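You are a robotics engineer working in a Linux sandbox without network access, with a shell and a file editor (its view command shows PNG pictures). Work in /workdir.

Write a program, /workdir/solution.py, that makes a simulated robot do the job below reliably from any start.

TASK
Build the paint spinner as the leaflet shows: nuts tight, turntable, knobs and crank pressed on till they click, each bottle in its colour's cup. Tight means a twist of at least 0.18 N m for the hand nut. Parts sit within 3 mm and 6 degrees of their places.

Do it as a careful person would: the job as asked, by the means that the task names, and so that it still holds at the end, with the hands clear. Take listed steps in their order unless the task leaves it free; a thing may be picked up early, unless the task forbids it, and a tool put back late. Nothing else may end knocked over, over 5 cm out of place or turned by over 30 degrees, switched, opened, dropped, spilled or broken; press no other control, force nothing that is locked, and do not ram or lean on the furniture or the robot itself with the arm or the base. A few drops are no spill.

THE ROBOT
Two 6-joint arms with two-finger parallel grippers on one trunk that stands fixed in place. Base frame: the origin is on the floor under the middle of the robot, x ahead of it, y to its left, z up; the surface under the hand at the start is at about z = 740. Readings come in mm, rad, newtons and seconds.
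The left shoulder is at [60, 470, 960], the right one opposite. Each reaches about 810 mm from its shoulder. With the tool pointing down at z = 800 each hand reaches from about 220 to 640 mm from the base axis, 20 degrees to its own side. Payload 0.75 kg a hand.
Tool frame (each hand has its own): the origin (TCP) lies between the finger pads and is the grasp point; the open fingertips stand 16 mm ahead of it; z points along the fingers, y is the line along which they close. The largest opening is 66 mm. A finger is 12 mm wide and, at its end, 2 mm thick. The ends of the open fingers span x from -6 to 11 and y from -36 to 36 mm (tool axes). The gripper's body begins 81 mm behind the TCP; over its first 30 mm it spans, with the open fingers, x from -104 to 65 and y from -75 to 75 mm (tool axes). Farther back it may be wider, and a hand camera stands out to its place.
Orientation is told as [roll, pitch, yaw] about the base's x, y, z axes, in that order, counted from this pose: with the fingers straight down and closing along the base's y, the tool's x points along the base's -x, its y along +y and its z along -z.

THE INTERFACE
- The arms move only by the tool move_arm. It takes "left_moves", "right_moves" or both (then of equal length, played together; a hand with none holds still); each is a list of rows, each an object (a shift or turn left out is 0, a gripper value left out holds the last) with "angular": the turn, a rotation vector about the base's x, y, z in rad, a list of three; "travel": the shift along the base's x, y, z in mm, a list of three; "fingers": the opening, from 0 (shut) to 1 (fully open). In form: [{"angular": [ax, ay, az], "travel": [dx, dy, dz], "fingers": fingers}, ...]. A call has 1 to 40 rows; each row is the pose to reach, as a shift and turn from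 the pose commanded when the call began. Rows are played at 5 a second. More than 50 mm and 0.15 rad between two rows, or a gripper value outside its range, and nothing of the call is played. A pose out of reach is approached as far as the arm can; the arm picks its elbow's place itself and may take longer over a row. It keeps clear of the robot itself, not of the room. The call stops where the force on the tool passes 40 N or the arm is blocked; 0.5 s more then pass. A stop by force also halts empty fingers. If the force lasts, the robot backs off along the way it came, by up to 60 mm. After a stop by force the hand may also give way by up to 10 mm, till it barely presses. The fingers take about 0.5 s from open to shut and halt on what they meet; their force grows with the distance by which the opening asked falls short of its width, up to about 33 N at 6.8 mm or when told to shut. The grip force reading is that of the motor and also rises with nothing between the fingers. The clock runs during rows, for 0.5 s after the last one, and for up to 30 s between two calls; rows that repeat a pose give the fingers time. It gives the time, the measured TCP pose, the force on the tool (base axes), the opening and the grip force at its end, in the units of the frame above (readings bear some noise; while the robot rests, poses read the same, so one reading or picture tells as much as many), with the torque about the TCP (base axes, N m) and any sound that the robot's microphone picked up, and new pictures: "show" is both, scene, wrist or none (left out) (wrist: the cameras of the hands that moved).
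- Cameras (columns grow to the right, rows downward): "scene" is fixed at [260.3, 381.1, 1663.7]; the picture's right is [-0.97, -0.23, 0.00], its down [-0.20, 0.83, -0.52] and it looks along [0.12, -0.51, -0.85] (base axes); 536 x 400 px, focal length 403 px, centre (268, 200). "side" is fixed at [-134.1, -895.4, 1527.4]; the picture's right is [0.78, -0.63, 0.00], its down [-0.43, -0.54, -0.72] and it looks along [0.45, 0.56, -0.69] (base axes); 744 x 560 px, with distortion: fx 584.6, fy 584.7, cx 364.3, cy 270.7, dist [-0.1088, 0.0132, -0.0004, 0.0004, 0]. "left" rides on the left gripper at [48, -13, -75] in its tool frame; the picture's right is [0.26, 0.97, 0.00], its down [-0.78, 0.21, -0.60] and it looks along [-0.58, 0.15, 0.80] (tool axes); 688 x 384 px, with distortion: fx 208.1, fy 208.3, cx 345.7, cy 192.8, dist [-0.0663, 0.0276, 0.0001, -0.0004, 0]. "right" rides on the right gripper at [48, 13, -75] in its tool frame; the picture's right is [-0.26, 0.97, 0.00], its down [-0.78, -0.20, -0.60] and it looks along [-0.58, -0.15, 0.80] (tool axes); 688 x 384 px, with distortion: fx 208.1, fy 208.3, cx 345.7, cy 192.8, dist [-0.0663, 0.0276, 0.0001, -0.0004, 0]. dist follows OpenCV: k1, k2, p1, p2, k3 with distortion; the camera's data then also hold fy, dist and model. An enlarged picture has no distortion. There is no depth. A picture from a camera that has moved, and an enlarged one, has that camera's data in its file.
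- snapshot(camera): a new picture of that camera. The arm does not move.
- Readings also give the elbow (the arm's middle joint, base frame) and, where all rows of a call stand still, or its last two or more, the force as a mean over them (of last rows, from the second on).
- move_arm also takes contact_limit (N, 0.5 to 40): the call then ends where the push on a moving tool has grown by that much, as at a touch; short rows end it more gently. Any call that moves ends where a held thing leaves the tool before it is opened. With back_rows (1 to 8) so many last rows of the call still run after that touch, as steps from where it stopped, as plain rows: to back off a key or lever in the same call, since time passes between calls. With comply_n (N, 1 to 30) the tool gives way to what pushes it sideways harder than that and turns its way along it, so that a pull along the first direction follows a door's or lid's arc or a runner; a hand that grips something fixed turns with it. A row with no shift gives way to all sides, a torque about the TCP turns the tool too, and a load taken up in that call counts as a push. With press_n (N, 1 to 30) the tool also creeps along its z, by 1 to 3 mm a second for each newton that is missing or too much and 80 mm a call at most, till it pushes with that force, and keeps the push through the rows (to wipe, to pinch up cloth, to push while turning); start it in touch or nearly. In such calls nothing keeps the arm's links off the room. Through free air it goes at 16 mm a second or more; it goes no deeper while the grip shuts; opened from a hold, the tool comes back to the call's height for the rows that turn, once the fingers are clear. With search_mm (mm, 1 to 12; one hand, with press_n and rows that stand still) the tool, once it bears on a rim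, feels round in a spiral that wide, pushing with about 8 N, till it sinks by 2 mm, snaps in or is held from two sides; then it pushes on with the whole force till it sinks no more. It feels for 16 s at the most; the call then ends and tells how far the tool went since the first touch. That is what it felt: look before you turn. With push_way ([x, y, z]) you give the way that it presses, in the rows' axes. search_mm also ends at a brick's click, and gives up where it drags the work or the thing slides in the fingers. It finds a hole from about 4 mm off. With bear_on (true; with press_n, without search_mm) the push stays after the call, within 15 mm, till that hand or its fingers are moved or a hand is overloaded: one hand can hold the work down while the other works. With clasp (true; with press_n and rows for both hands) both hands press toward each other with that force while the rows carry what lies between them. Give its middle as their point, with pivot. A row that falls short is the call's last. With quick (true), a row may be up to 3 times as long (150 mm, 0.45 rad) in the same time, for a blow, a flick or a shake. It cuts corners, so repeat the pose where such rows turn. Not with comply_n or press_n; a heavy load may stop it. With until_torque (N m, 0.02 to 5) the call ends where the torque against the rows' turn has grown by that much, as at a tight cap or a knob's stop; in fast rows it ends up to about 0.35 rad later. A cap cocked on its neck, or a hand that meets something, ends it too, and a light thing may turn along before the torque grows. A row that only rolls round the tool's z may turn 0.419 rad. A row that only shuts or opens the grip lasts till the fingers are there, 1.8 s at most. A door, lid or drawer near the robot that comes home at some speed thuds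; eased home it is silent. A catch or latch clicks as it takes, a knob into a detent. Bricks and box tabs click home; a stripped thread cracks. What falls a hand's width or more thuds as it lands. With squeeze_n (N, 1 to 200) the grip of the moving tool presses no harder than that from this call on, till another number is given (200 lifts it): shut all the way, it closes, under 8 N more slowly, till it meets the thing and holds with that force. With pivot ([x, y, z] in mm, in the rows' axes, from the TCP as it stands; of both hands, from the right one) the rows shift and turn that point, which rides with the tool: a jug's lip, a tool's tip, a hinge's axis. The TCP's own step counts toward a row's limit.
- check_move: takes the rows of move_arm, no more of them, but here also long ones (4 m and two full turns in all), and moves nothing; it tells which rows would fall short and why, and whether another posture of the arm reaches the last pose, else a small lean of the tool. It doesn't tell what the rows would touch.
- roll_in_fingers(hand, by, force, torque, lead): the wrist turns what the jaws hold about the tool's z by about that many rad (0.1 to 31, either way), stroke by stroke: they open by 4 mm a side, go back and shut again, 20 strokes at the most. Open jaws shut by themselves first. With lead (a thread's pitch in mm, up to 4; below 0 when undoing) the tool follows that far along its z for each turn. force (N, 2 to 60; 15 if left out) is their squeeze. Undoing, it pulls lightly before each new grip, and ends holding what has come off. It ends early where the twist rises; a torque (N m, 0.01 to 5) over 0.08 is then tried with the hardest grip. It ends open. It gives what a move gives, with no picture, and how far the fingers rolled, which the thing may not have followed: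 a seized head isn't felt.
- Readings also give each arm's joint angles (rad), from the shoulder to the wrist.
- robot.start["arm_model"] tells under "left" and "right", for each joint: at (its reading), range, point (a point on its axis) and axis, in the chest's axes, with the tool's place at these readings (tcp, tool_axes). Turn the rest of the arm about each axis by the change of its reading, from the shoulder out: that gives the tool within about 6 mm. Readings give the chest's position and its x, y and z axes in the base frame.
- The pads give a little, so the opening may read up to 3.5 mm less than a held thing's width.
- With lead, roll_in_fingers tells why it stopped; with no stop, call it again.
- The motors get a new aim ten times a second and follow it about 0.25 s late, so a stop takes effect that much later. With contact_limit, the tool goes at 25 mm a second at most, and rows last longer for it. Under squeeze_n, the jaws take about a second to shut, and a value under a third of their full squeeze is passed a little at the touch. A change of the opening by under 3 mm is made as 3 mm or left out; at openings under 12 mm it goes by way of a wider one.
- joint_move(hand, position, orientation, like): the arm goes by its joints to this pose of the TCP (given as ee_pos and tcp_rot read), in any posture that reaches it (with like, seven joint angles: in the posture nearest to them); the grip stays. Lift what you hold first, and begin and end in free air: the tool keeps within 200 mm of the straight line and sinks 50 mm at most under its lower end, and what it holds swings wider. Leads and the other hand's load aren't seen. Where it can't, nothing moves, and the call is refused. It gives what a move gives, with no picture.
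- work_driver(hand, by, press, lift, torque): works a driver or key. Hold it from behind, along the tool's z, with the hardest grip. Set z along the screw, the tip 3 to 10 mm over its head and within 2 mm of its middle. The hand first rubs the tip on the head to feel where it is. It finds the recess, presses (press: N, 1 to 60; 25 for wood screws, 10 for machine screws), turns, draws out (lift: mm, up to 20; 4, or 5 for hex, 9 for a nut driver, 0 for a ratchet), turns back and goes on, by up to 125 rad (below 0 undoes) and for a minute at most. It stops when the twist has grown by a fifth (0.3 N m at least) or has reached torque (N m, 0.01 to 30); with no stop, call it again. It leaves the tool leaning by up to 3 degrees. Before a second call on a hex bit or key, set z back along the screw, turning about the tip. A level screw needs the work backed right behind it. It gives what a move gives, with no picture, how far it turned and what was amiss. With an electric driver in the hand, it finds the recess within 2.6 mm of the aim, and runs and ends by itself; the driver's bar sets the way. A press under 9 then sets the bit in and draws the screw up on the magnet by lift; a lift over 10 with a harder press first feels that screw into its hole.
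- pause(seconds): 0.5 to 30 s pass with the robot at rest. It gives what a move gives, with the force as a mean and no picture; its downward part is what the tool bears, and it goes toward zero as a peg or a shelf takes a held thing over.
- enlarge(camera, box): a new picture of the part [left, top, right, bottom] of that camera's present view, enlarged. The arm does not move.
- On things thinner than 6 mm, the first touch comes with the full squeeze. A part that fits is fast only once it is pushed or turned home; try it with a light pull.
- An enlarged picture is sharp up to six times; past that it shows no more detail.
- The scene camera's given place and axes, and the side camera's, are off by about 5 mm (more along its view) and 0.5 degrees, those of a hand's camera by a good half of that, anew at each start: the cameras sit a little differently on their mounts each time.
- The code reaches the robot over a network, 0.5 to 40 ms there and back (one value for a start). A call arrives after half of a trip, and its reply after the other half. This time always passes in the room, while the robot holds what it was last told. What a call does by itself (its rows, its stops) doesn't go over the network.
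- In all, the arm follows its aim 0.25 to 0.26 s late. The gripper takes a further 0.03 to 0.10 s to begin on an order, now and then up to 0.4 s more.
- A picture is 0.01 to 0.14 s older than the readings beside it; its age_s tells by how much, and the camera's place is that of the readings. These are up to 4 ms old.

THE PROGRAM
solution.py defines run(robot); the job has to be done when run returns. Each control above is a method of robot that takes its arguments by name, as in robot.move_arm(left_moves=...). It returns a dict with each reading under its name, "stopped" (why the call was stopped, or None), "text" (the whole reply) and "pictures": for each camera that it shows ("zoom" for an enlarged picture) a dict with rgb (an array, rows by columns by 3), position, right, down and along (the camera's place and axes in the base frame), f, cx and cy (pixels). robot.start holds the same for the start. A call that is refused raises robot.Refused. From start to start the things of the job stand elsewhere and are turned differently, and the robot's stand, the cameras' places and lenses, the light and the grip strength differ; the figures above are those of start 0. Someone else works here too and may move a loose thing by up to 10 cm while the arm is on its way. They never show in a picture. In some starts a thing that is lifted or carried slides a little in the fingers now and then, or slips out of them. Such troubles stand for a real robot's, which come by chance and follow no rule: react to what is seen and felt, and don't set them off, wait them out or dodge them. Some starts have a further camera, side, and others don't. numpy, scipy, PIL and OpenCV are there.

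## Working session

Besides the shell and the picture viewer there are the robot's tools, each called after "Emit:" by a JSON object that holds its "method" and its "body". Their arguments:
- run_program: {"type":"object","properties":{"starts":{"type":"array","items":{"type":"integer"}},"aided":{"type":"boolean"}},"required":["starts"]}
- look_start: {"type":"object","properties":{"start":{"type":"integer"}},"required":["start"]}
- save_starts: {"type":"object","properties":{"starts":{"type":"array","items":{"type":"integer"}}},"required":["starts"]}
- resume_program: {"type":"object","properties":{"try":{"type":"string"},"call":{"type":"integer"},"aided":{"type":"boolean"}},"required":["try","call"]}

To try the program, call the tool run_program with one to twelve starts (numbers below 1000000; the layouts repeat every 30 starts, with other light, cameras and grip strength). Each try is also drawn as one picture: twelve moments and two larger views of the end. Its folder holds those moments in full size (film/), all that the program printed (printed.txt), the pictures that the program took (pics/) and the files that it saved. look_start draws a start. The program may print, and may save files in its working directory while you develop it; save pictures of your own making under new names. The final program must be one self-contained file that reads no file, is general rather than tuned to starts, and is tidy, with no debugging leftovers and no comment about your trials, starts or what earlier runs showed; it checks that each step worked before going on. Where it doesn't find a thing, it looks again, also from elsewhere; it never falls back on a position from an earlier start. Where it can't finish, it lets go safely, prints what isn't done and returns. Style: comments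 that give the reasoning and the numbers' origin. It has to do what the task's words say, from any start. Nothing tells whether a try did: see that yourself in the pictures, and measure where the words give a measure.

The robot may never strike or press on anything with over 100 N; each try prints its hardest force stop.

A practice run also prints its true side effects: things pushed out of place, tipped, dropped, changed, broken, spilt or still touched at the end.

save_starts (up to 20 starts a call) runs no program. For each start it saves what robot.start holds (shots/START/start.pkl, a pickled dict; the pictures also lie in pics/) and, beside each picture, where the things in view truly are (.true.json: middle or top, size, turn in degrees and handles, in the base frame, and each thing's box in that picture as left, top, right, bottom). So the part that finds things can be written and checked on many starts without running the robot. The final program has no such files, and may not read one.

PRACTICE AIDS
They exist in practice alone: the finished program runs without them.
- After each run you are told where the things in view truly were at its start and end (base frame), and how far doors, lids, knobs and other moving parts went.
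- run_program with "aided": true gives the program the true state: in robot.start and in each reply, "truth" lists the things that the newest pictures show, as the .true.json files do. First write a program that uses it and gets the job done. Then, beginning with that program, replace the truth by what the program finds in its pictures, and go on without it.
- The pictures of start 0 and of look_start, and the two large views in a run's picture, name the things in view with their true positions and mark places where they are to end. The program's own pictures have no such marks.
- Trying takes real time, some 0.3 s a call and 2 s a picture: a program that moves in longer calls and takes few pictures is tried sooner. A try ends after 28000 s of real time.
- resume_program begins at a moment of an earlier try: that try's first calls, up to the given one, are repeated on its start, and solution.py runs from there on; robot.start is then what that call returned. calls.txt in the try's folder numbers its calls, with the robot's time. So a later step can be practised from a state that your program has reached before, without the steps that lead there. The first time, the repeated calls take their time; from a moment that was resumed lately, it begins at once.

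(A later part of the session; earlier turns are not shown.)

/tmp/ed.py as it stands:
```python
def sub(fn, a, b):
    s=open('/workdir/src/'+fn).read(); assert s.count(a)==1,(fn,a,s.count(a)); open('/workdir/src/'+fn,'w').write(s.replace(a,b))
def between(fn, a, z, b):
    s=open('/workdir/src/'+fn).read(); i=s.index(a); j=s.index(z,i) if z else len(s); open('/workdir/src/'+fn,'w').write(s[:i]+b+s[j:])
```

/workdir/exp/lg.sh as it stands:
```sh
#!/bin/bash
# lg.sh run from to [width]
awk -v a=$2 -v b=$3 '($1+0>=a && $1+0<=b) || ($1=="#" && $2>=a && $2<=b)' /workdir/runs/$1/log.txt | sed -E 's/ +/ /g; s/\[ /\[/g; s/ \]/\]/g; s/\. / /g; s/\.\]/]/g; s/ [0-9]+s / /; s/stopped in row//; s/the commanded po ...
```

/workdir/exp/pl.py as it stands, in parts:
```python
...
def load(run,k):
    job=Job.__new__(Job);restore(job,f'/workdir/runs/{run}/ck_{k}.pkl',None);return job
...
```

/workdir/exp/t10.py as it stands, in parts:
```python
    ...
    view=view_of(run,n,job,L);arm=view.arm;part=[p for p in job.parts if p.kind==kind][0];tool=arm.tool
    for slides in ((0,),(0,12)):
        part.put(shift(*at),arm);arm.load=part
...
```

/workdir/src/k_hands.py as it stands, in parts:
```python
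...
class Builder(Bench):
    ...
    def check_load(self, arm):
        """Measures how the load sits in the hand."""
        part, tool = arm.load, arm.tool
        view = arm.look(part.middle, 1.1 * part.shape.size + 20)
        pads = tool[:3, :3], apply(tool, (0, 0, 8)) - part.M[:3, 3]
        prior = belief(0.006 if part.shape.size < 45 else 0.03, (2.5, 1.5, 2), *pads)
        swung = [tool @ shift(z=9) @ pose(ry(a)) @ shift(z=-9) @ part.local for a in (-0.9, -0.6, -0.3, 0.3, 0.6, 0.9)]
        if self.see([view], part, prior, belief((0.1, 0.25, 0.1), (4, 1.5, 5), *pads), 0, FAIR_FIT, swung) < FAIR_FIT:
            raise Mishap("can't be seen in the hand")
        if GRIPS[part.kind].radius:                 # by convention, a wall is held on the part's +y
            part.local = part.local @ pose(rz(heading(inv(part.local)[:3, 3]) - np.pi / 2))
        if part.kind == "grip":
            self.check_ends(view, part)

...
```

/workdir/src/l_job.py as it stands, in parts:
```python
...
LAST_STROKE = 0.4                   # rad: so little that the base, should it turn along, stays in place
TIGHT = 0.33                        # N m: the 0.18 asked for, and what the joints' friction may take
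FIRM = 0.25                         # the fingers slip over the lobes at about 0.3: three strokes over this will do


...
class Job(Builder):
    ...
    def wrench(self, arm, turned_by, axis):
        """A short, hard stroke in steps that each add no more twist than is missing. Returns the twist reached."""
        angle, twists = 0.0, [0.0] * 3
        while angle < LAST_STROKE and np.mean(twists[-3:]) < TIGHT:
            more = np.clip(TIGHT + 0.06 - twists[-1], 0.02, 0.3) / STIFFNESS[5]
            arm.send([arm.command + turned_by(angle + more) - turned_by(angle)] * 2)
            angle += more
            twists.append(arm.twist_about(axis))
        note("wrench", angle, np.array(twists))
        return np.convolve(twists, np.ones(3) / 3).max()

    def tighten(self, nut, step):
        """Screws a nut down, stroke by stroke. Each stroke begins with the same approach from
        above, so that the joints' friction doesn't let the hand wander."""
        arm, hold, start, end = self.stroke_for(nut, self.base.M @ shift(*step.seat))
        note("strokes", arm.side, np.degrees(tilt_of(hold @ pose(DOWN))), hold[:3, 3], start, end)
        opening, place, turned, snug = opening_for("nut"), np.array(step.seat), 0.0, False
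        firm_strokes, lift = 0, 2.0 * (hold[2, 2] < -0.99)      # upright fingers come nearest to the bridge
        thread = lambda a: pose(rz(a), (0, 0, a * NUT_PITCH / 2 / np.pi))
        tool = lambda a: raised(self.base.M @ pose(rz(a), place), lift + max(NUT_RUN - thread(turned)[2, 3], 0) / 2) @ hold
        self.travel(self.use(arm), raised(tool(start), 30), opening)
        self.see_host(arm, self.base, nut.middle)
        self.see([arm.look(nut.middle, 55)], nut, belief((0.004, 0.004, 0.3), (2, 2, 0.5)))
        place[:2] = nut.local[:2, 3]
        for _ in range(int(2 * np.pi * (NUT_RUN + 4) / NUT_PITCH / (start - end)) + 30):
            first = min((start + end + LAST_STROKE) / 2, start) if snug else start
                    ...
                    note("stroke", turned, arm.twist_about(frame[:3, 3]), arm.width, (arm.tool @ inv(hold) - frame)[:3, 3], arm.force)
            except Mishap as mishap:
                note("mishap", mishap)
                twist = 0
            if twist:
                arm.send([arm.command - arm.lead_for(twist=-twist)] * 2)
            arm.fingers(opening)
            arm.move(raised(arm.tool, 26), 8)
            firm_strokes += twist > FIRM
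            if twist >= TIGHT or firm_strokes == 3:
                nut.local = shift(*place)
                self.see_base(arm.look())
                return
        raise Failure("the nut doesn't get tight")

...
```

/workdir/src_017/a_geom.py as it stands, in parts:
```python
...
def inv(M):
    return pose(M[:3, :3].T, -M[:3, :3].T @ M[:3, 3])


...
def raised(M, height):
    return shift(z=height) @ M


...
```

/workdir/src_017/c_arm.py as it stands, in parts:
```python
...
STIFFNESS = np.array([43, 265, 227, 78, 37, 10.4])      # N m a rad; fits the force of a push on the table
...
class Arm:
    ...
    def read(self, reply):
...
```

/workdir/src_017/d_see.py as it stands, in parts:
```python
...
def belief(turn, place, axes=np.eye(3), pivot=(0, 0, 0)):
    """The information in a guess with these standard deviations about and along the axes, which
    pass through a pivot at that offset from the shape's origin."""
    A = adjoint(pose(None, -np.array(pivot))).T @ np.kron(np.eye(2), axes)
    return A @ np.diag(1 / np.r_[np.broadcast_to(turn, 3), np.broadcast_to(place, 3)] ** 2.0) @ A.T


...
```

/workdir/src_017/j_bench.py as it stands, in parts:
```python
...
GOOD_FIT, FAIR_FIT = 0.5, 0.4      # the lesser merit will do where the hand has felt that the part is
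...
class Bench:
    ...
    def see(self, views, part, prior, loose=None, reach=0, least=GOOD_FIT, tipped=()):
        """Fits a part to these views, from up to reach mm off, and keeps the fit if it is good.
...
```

View /workdir/v/a.jpg

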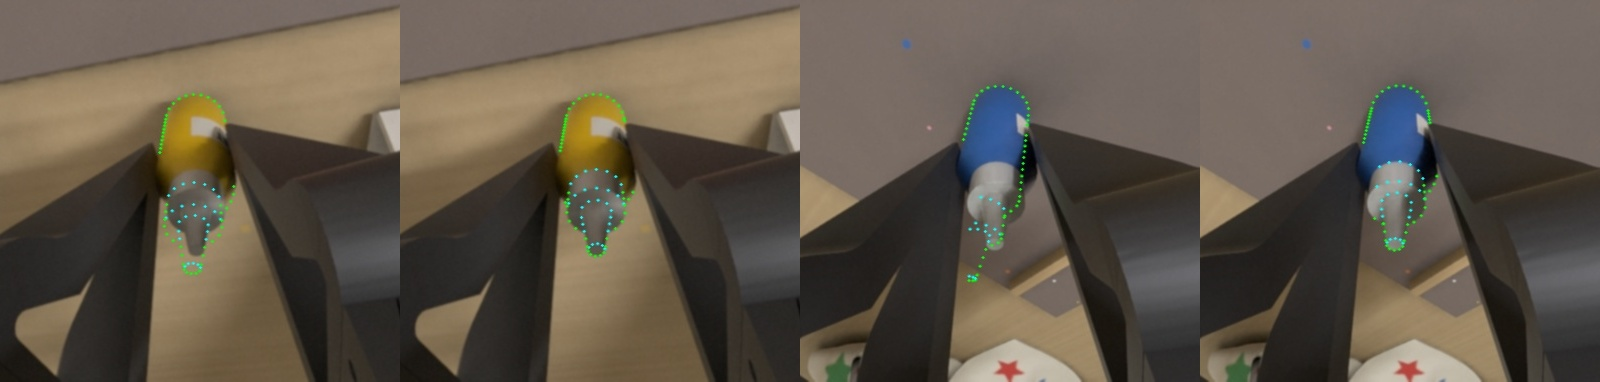

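```bash
cd /workdir; python3 - <<'EOF'
exec(open('/workdir/exp/ed.py').read())
sub('k_hands.py','''        if self.see([view], part, prior, belief((0.1, 0.25, 0.1), (4, 1.5, 5), *pads), 0, FAIR_FIT, swung) < FAIR_FIT:''',
'''        slid = [raised(part.M, -far) for far in (7, 14, 21)]
        if self.see([view], part, prior, belief((0.1, 0.25, 0.1), (4, 1.5, 5), *pads), 0, FAIR_FIT, swung + slid) < FAIR_FIT:''')
EOF
sed -i 's/for slides in ((0,),(0,12))/for slides in ((7,14,21),)/; s/swung = .*/swung = [tool @ shift(z=9) @ pose(ry(a)) @ shift(z=-9) @ part.local for a in (-0.9, -0.6, -0.3, 0.3, 0.6, 0.9)]+[raised(part.M,-s) for s in slides]/' exp/t10.py; ./build.sh exp/dbg.py exp/e7.py; python3 exp/t10.py;  grep -n "CHECKPOINT [78]" runs/017_start38/log.txt; awk '/CHECKPOINT 7/{f=1} /CHECKPOINT 8/{f=0} f&&/^#/' runs/017_start38/log.txt | grep -v "see base" | sed -E 's/ +/ /g' | cut -c1-150 | head -90 | awk 'NR<16 || /stroke/'
```

```text
2488 solution.py
017_start34 (7, 14, 21) 0.6791555715504499 [0.   0.13 0.07] [  1.11   0.55 -15.22] 0.2655510902404785 pad on part [-1.31 -0.21 41.45]
017_start45 (7, 14, 21) 0.7885034561074118 [-0.03  0.15 -0.15] [  0.53   0.85 -17.21] 0.24027776718139648 pad on part [ 1.41 -0.25 42.36]
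545:# 526 853s CHECKPOINT 7
988:# 892 1664s CHECKPOINT 8
# 526 853s CHECKPOINT 7
# 529 858s see nut inspect 0.96 d [-1.98 0.74 -0.61] [-2.11 -0.4 2.23] at [ 294.61 -688.42 748.07] tilt 1.63
# 529 858s plan nut 0.34 right 0.09 10.00 [ 1.78 -2.06 20.17] None
# 532 861s see nut grasp 0.94 d [-0.08 -0.02 0.24] [0.22 0.11 0.08] at [ 294.58 -688.06 748.25] tilt 0.17
# 539 870s see nut check_load 0.83 d [-0.09 -0.12 0.04] [-0.24 -0.22 -0.47] at [ 292.54 -688.92 776.68] tilt 0.16
# 545 880s see nut check_load 0.88 d [0.12 0.14 0. ] [-0.03 -0.03 -0.05] at [ 605.43 -308.37 813.2 ] tilt 0.84
# 548 883s see nut check_load 0.77 d [-0.09 -0.03 3.62] [-0.11 -0.06 -0.35] at [ 625.16 -313.26 820.8 ] tilt 0.21
# 550 886s over [-0.75 -0.12 18.74] [ 0.08 -0.39 -0.41]
# 553 891s sunk 6.13 [-0.17 -0.68]
# 556 893s seen on seat 0.91 [-0.06 -0.54 0.29] [ 0.17 0.11 -1.28] [0.91]
# 556 893s strokes right 30.00 [-5.11 0. 20.86] 7.42 5.06
# 563 904s see nut tighten 0.81 d [ 0.1 -0.05 0.05] [-1.11 -0.42 0.02] at [ 622.12 -317.5 795.76] tilt 0.25
# 568 911s gripped [-1.4 -2.71 -5.16] 24.30
# 569 917s stroke 2.36 0.20 23.90 [ 0.67 10.88 -0.56] [-3.3 1.2 -3. ]
# 576 931s gripped [-0.1 -0.69 1.08] 25.50
# 577 936s stroke 4.71 0.06 25.50 [ 0.53 4.21 -1.05] [ 0.2 -0.1 1.2]
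# 585 956s stroke 7.07 0.15 24.70 [ 1.11 6.14 -2.09] [-6.4 -1.5 -0.8]
# 593 974s stroke 9.42 0.16 25.10 [-0.04 2.52 -0.76] [-7.6 -3.1 -0.4]
# 601 994s stroke 11.78 0.21 24.70 [-0.5 8.54 -0.64] [-2.7 -0.3 -2.1]
# 609 1014s stroke 14.14 0.10 25.50 [ 0.37 2.36 -0.35] [-6.8 -3. -0.7]
# 617 1034s stroke 16.49 0.19 25.50 [ 0.35 5.08 -1. ] [-2.5 -0.7 -0.4]
# 627 1056s stroke 18.85 0.18 25.10 [ 0.14 4.86 -0.6 ] [-7. -3.2 -1.3]
# 635 1077s stroke 21.21 0.14 24.70 [ 0.6 3.91 -1.22] [-6.2 -1.9 -0.8]
# 643 1096s stroke 23.56 0.16 25.50 [ 0.7 4.56 -1.09] [-4.8 -2.5 0.4]
# 651 1116s stroke 25.92 0.15 25.10 [0.67 7.59 0.05] [ 0.2 1.1 -2.5]
# 661 1137s stroke 28.27 0.13 25.50 [ 0.01 0.98 -0.71] [-6.6 -3.9 0.8]
# 671 1160s stroke 30.63 0.12 25.50 [-0.37 -1.75 -0.89] [-8.5 -4.5 -0.1]
# 679 1181s stroke 32.99 0.18 25.10 [-0.19 6.11 -0.58] [-0.4 -0.6 -2.9]
# 687 1204s stroke 35.34 0.22 24.30 [ 0.39 10.79 -0.38] [0.4 1. 0.3]
# 697 1227s stroke 37.70 0.15 25.50 [ 0.63 3.57 -1.32] [-4.5 -2.2 0.2]
# 705 1246s stroke 40.06 0.07 25.50 [-0.21 0.49 -0.75] [-3.4 -1.8 -0.3]
# 715 1268s stroke 42.41 0.12 25.10 [ 0.28 0.57 -0.83] [-5.7 -3.5 0.3]
# 725 1289s stroke 44.77 0.16 24.70 [-0.08 2.9 -2.24] [-5.1 -2.6 -1.8]
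# 733 1308s stroke 47.12 0.14 25.10 [ 0.89 1.02 -0.62] [-6.9 -4. -1.1]
# 741 1327s stroke 49.48 0.06 24.70 [-0.35 0.52 -1.17] [-2.9 -0.7 1.9]
# 751 1351s stroke 51.84 0.16 24.70 [ 0.15 5.32 -0.17] [-0.8 -1.2 -2.1]
# 759 1370s stroke 54.19 0.17 24.70 [ 0.56 4.88 -0.68] [-3.9 -1.7 -1.7]
# 767 1390s stroke 56.55 0.17 24.70 [ 0.61 4.39 -0.39] [-5.7 -2.1 0.6]
# 775 1408s stroke 58.90 0.19 25.10 [-0.18 4.99 -0.5 ] [-3.8 -1.7 -1.2]
# 783 1430s stroke 61.26 0.20 25.10 [ 1.29 7.97 -0.17] [-3.8 -0.7 0.4]
# 791 1449s stroke 63.62 0.16 25.50 [ 0.67 3.03 -0.19] [-6.5 -3.6 -0.3]
# 799 1469s stroke 65.97 0.15 25.10 [ 1.64 2.07 -0.12] [-11.9 -4.2 1.9]
# 809 1491s stroke 68.33 0.24 25.50 [-0.39 5.19 -2.14] [-3.2 -0.8 -0.6]
# 817 1509s stroke 70.69 0.25 25.10 [-1.06 5.04 0.36] [-6.7 -3.8 -0.8]
# 825 1531s stroke 73.04 0.18 24.30 [-1.3 9.72 -0.02] [-4.7 3.2 0.1]
# 835 1555s stroke 75.40 0.23 25.10 [ 0.76 0.33 -0.38] [-9.9 -4.6 1.7]
# 843 1576s stroke 77.75 0.27 25.50 [1.06 3.18 0.68] [-4.8 -2.7 -0.4]
# 851 1598s stroke 80.11 0.28 25.10 [0.13 5.21 0.39] [-4.8 -2.3 -0.7]
# 859 1620s stroke 82.47 0.22 25.50 [ 1.5 -1.45 -0.67] [-9.1 -5.6 0.5]
# 867 1636s stroke 82.58 -0.05 25.50 [0.05 0.13 1.53] [-4. -0.2 -2.5]
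```

```bash
cd /workdir; exp/lg.sh 017_start38 570 593 200 40;  exp/lg.sh 017_start38 860 892 200 80 | grep "^#"; python3 - <<'EOF'
import pickle,numpy as np
np.set_printoptions(precision=2,suppress=True)
L=pickle.load(open('/workdir/runs/017_start38/log.pkl','rb'))
for n in (568,569,576,577,584,585,592,593):
    o=L[n-1][2];print(n,np.array(o['right_joint angles']),np.array(o['right_tcp_rot']),len(L[n-1][1]['right_moves']),o['t'])
print(L[568][2]['text'][:600])
EOF
```

```text
570 r fingers<tighten r1 [0 0 0] p[621.4 -313 807.5] F[-2 -0 -1] M[0.13 -0.04 0.09] w37.2 g0 
571 r tighten<<lambda> r6 [5.8 2.4 50.9] p[624.9 -312.5 836.9] F[-1 -0 -2] M[0.08 -0.08 0.04] w37.2 g0 
572 r swing_to<tighten r29 [-8.5 -8.7 -10.2] p[618.1 -322.6 837] F[6 1 -2] M[-0.01 0.08 0.04] w37.2 g0 
# 573 see base tighten 0.97 d [0.11 -0.04 0.04] [0.23 0.75 -0.39]
574 r approach<tighten r5 [-0.5 2.9 -28.9] p[619.6 -322.2 827.9] F[-5 -1 1] M[0.01 0.11 0.06] w37.2 g0 
575 r tighten<<lambda> r6 [-3.5 0.5 -19.7] p[620 -322.3 814.6] F[1 -0 1] M[-0.02 0.12 0.07] w37.2 g0 
576 r fingers<tighten r1 [0 0 0] p[619.9 -322.1 813.4] F[1 -0 3] M[0.01 0.11 0.09] w25.5 g9 
# 576 gripped [-0.1 -0.69 1.08] 25.50
577 r run_down<tighten r21 [6.4 5.9 9] p[621.2 -308.6 812.5] F[0 -0 1] M[-0.09 0.06 0.06] w25.5 g8 {'until_torque': 0.12} 
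# 577 stroke 4.71 0.06 25.50 [0.53 4.21 -1.05] [0.2 -0.1 1.2]
578 r fingers<tighten r1 [0 0 0] p[620.4 -310.4 811.7] F[-4 -2 0] M[0.02 -0.04 0.01] w37.2 g0 
579 r tighten<<lambda> r6 [3.2 2.2 48.7] p[619.4 -311.3 832.8] F[0 -0 -2] M[0.1 -0.04 0.06] w37.2 g0 
580 r swing_to<tighten r29 [-3.8 -8.6 -6.3] p[620 -320.1 839.7] F[6 0 -1] M[-0.02 0.08 0.05] w37.2 g0 
# 581 see base tighten 0.96 d [-0.18 0.09 0.12] [-0.28 -0.38 1.02]
582 r approach<tighten r5 [-4.4 -0.9 -32.2] p[619.4 -320.7 832.1] F[1 0 1] M[0.02 0.1 0.06] w37.2 g0 
583 r tighten<<lambda> r6 [0.5 -0.5 -19.1] p[619.5 -322.4 813.6] F[1 0 2] M[-0.03 0.11 0.07] w37.2 g0 
584 r fingers<tighten r1 [0 0 0] p[619.2 -322.8 812.6] F[-1 -0 2] M[-0.09 -0.14 -0.02] w25.1 g8 
# 584 gripped [-0.64 -1.49 -0.37] 25.10
585 r run_down<tighten r21 [5.6 7.4 9.2] p[621.1 -307.4 810.5] F[-6 -2 -1] M[0.1 -0.12 0.08] w24.7 g7 {'until_torque': 0.12} 
# 585 stroke 7.07 0.15 24.70 [1.11 6.14 -2.09] [-6.4 -1.5 -0.8]
586 r fingers<tighten r1 [0 0 0] p[621.6 -312.3 808.9] F[-3 -1 0] M[-0.11 0.09 -0.03] w36.9 g0 
587 r tighten<<lambda> r6 [5 2.1 47.5] p[623.8 -311.4 834.6] F[2 1 -2] M[0.07 -0.09 0.07] w36.9 g0 
588 r swing_to<tighten r29 [-7.9 -9.3 -8.3] p[618.4 -320.6 837.4] F[6 0 -2] M[0.01 0.1 0.04] w36.9 g0 
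# 589 see base tighten 0.95 d [0.04 -0.05 0.02] [0.03 0.14 -0.73]
590 r approach<tighten r5 [-0.1 0.3 -29.1] p[620.6 -321.1 828.5] F[-4 -1 1] M[0 -0.06 -0.04] w36.9 g0 
591 r tighten<<lambda> r6 [-0.9 0.1 -16.6] p[620.2 -321 813.9] F[-4 0 2] M[-0.01 0.11 0.04] w36.9 g0 
592 r fingers<tighten r1 [0 0 0] p[620.9 -320.5 814.7] F[-2 0 2] M[0.07 0.12 0.09] w25.1 g8 
# 592 gripped [1.08 0.7 2.57] 25.10
593 r run_down<tighten r21 [4.2 8.2 8.8] p[621.7 -308.5 814] F[-8 -3 -0] M[0.07 -0.15 0.1] w25.1 g8 {'until_torque': 0.12} 
# 593 stroke 9.42 0.16 25.10 [-0.04 2.52 -0.76] [-7.6 -3.1 -0.4]
# 863 see base tighten 0.95 d [-0.09 0.03 0.44] [-0.85 -1.7 1.33]
# 866 gripped [-0.08 -0.57 0.67] 24.70
# 867 stroke 82.58 -0.05 25.50 [0.05 0.13 1.53] [-4 -0.2 -2.5]
# 871 see base tighten 0.98 d [0.02 -0.04 -0.42] [0.2 1.89 -0.76]
# 874 gripped [-1.72 0.21 -0.71] 24.30
# 888 wrench 0.22 [0 0 0 0.15 0.18 0.24 0.21 0.23 0.2 0.24 0.36 0.25 0.21 0.22 0.4 0.23 0.43]
# 892 see base tighten 0.98 d [-0.03 -0.07 -0.09] [-0.35 0.07 -0.02]
# 892 CHECKPOINT 8
568 [ 0.11  0.79  0.    1.29  0.55  0.86 -1.23] [ 0.06 -0.49  1.  ] 1 910.9
569 [ 0.46  1.13  0.    0.62 -0.54  1.51  1.86] [ 0.03 -0.55 -1.35] 21 916.9
576 [ 0.12  0.78  0.    1.29  0.56  0.86 -1.23] [ 0.05 -0.5   1.01] 1 930.9
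577 [ 0.45  1.09  0.    0.68 -0.55  1.47  1.89] [ 0.06 -0.55 -1.37] 21 935.7
584 [ 0.12  0.78  0.    1.29  0.55  0.87 -1.22] [ 0.05 -0.49  1.  ] 1 949.7
585 [ 0.45  1.11  0.    0.65 -0.54  1.5   1.87] [ 0.04 -0.55 -1.36] 21 955.6
592 [ 0.12  0.79  0.    1.28  0.55  0.87 -1.22] [ 0.05 -0.5   1.01] 1 969.6
593 [ 0.45  1.11  0.    0.64 -0.55  1.51  1.87] [ 0.04 -0.55 -1.36] 21 974.5
t: 916.9
left_ee_pos: [264.3, 577.8, 1105.6]
left_tcp_rot: [-0.054, -0.15, 0.511]
left_force: [-0.3, 0.3, 0.8]
left_moment: [0.03, 0.01, 0.0]
left_grip_width: 66.1
left_finger_force: 0.0
left_joint angles: [-0.536, -0.51, 0.0, 1.906, 0.058, 1.595, -0.024]
left_elbow: [-21.0, 422.0, 1250.9]
right_ee_pos: [619.7, -309.8, 811.1]
right_tcp_rot: [0.03, -0.548, -1.351]
right_force: [-3.3, 1.2, -3.0]
right_moment: [0.09, -0.03, 0.15]
right_grip_width: 23.9
right_finger_force: 4.9
right_joint angles: [0.456, 1.126, 0.0, 0.625, -0.539, 1.51, 1.864]
right_elbow: [326.0, -340.0, 1035.1]
right joints allo
```

```bash
cd /workdir; python3 - <<'EOF'
import re,glob,numpy as np,pickle
from scipy.spatial.transform import Rotation as Ro
for r in sorted(glob.glob('/workdir/runs/017_*')):
    L=pickle.load(open(r+'/log.pkl','rb'))
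    for part in open(r+'/log.txt').read().split(' strokes ')[1:]:
        part=part.split('CHECKPOINT')[0];side=part.split()[0];out=[]
        for n,a,x in re.findall(r'# (\d+) \S+ wrench (\S+) \[(.*)\]',part):
            x=np.array(list(map(float,x.split())))[3:];n=int(n)
            R=[Ro.from_euler('xyz',L[k-1][2][side+'_tcp_rot']) for k in (n-len(x),n)]
            turn=-(R[1]*R[0].inv()).as_rotvec()[2]
            if np.median(x)>0.1: out.append('%.2f/%.2f n%d %2d..%2d sd%d'%(turn,float(a),len(x),100*np.mean(x[:4]),100*np.mean(x[-6:]),100*np.std(np.diff(x))/1.41))
        print(r[-2:],part.split()[1][:-3],' | '.join(out))
EOF
```

```text
31 10 0.37/0.40 n26 20..27 sd2 | 0.04/0.06 n5 30..31 sd3
31 0 0.39/0.41 n28 21..18 sd3 | 0.09/0.12 n12 30..31 sd4
34 10 0.02/0.05 n4 31..31 sd4
34 0 0.38/0.41 n28 18..24 sd2 | 0.16/0.18 n16 25..32 sd2
35 0 0.38/0.40 n30 13..30 sd3 | 0.02/0.05 n4 31..31 sd7
35 0 0.37/0.40 n28 12..27 sd4 | 0.02/0.06 n5 31..31 sd3
38 0 0.37/0.40 n26 13..29 sd2 | 0.39/0.41 n29 28..23 sd3 | 0.02/0.05 n4 32..32 sd3
38 30 0.20/0.22 n14 19..28 sd7
40 20 0.41/0.42 n26 28..15 sd3 | 0.06/0.09 n9 31..31 sd4
40 0 0.40/0.42 n28 19..20 sd2 | 0.16/0.19 n19 25..33 sd4
42 0 0.38/0.41 n21 16..20 sd2 | 0.11/0.14 n14 30..31 sd2
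42 0 0.37/0.40 n23 11..26 sd3 | 0.29/0.32 n28 18..30 sd4
43 0 0.39/0.41 n31 15..29 sd3 | 0.29/0.32 n26 15..33 sd4
43 0 0.27/0.29 n22 17..32 sd3
45 20 0.37/0.40 n27 16..26 sd5 | 0.38/0.41 n26 26..23 sd4 | 0.10/0.12 n12 30..31 sd4
45 0 0.26/0.29 n22 18..32 sd2
46 0 0.38/0.40 n26 18..23 sd3 | 0.12/0.15 n13 26..31 sd2
46 0 0.40/0.41 n30 18..22 sd2 | 0.16/0.19 n18 22..32 sd3
47 0 0.37/0.40 n25 15..23 sd2 | 0.17/0.21 n18 24..30 sd3
47 20 0.38/0.41 n35 24..25 sd4 | 0.20/0.23 n19 23..30 sd9
49 0 0.30/0.32 n27 20..33 sd3
49 0 0.38/0.41 n24 21..20 sd2 | 0.10/0.13 n12 26..32 sd4
52 0 0.21/0.24 n20 23..33 sd2
52 0 0.37/0.41 n31 18..30 sd3 | 0.01/0.04 n3 34..34 sd3
```

```bash
cd /workdir; python3 - <<'EOF'
exec(open('/workdir/exp/ed.py').read())
sub('l_job.py','''TIGHT = 0.33                        # N m: the 0.18 asked for, and what the joints' friction may take
FIRM = 0.25                         # the fingers slip over the lobes at about 0.3: three strokes over this will do
''','''TIGHT = 0.24                        # N m as read: the 0.18 asked for, and the 0.06 that the joints' friction may take
HARDEST = 0.31                      # at a little more, the fingers slip over the nut's lobes
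''')
sub('l_job.py','''        angle, twists = 0.0, [0.0] * 3
        while angle < LAST_STROKE and np.mean(twists[-3:]) < TIGHT:
            more = np.clip(TIGHT + 0.06 - twists[-1], 0.02, 0.3) / STIFFNESS[5]''','''        angle, twists = 0.0, [0.0] * 5
        while angle < LAST_STROKE and np.mean(twists[-5:]) < HARDEST:
            more = np.clip(HARDEST + 0.08 - twists[-1], 0.02, 0.3) / STIFFNESS[5]''')
sub('l_job.py','np.convolve(twists, np.ones(3) / 3).max()','np.convolve(twists, np.ones(5) / 5).max()        # one reading alone is off by up to 0.1 N m')
sub('l_job.py','firm_strokes, lift = 0,','proof, lift = 0,')
sub('l_job.py','''            firm_strokes += twist > FIRM
            if twist >= TIGHT or firm_strokes == 3:''','''            proof += int(twist >= TIGHT) + int(twist >= HARDEST)
            if proof >= 3:              # two strokes at least have found it tight''')
EOF
./build.sh exp/dbg.py exp/e7.py
```

```text
2488 solution.py
```

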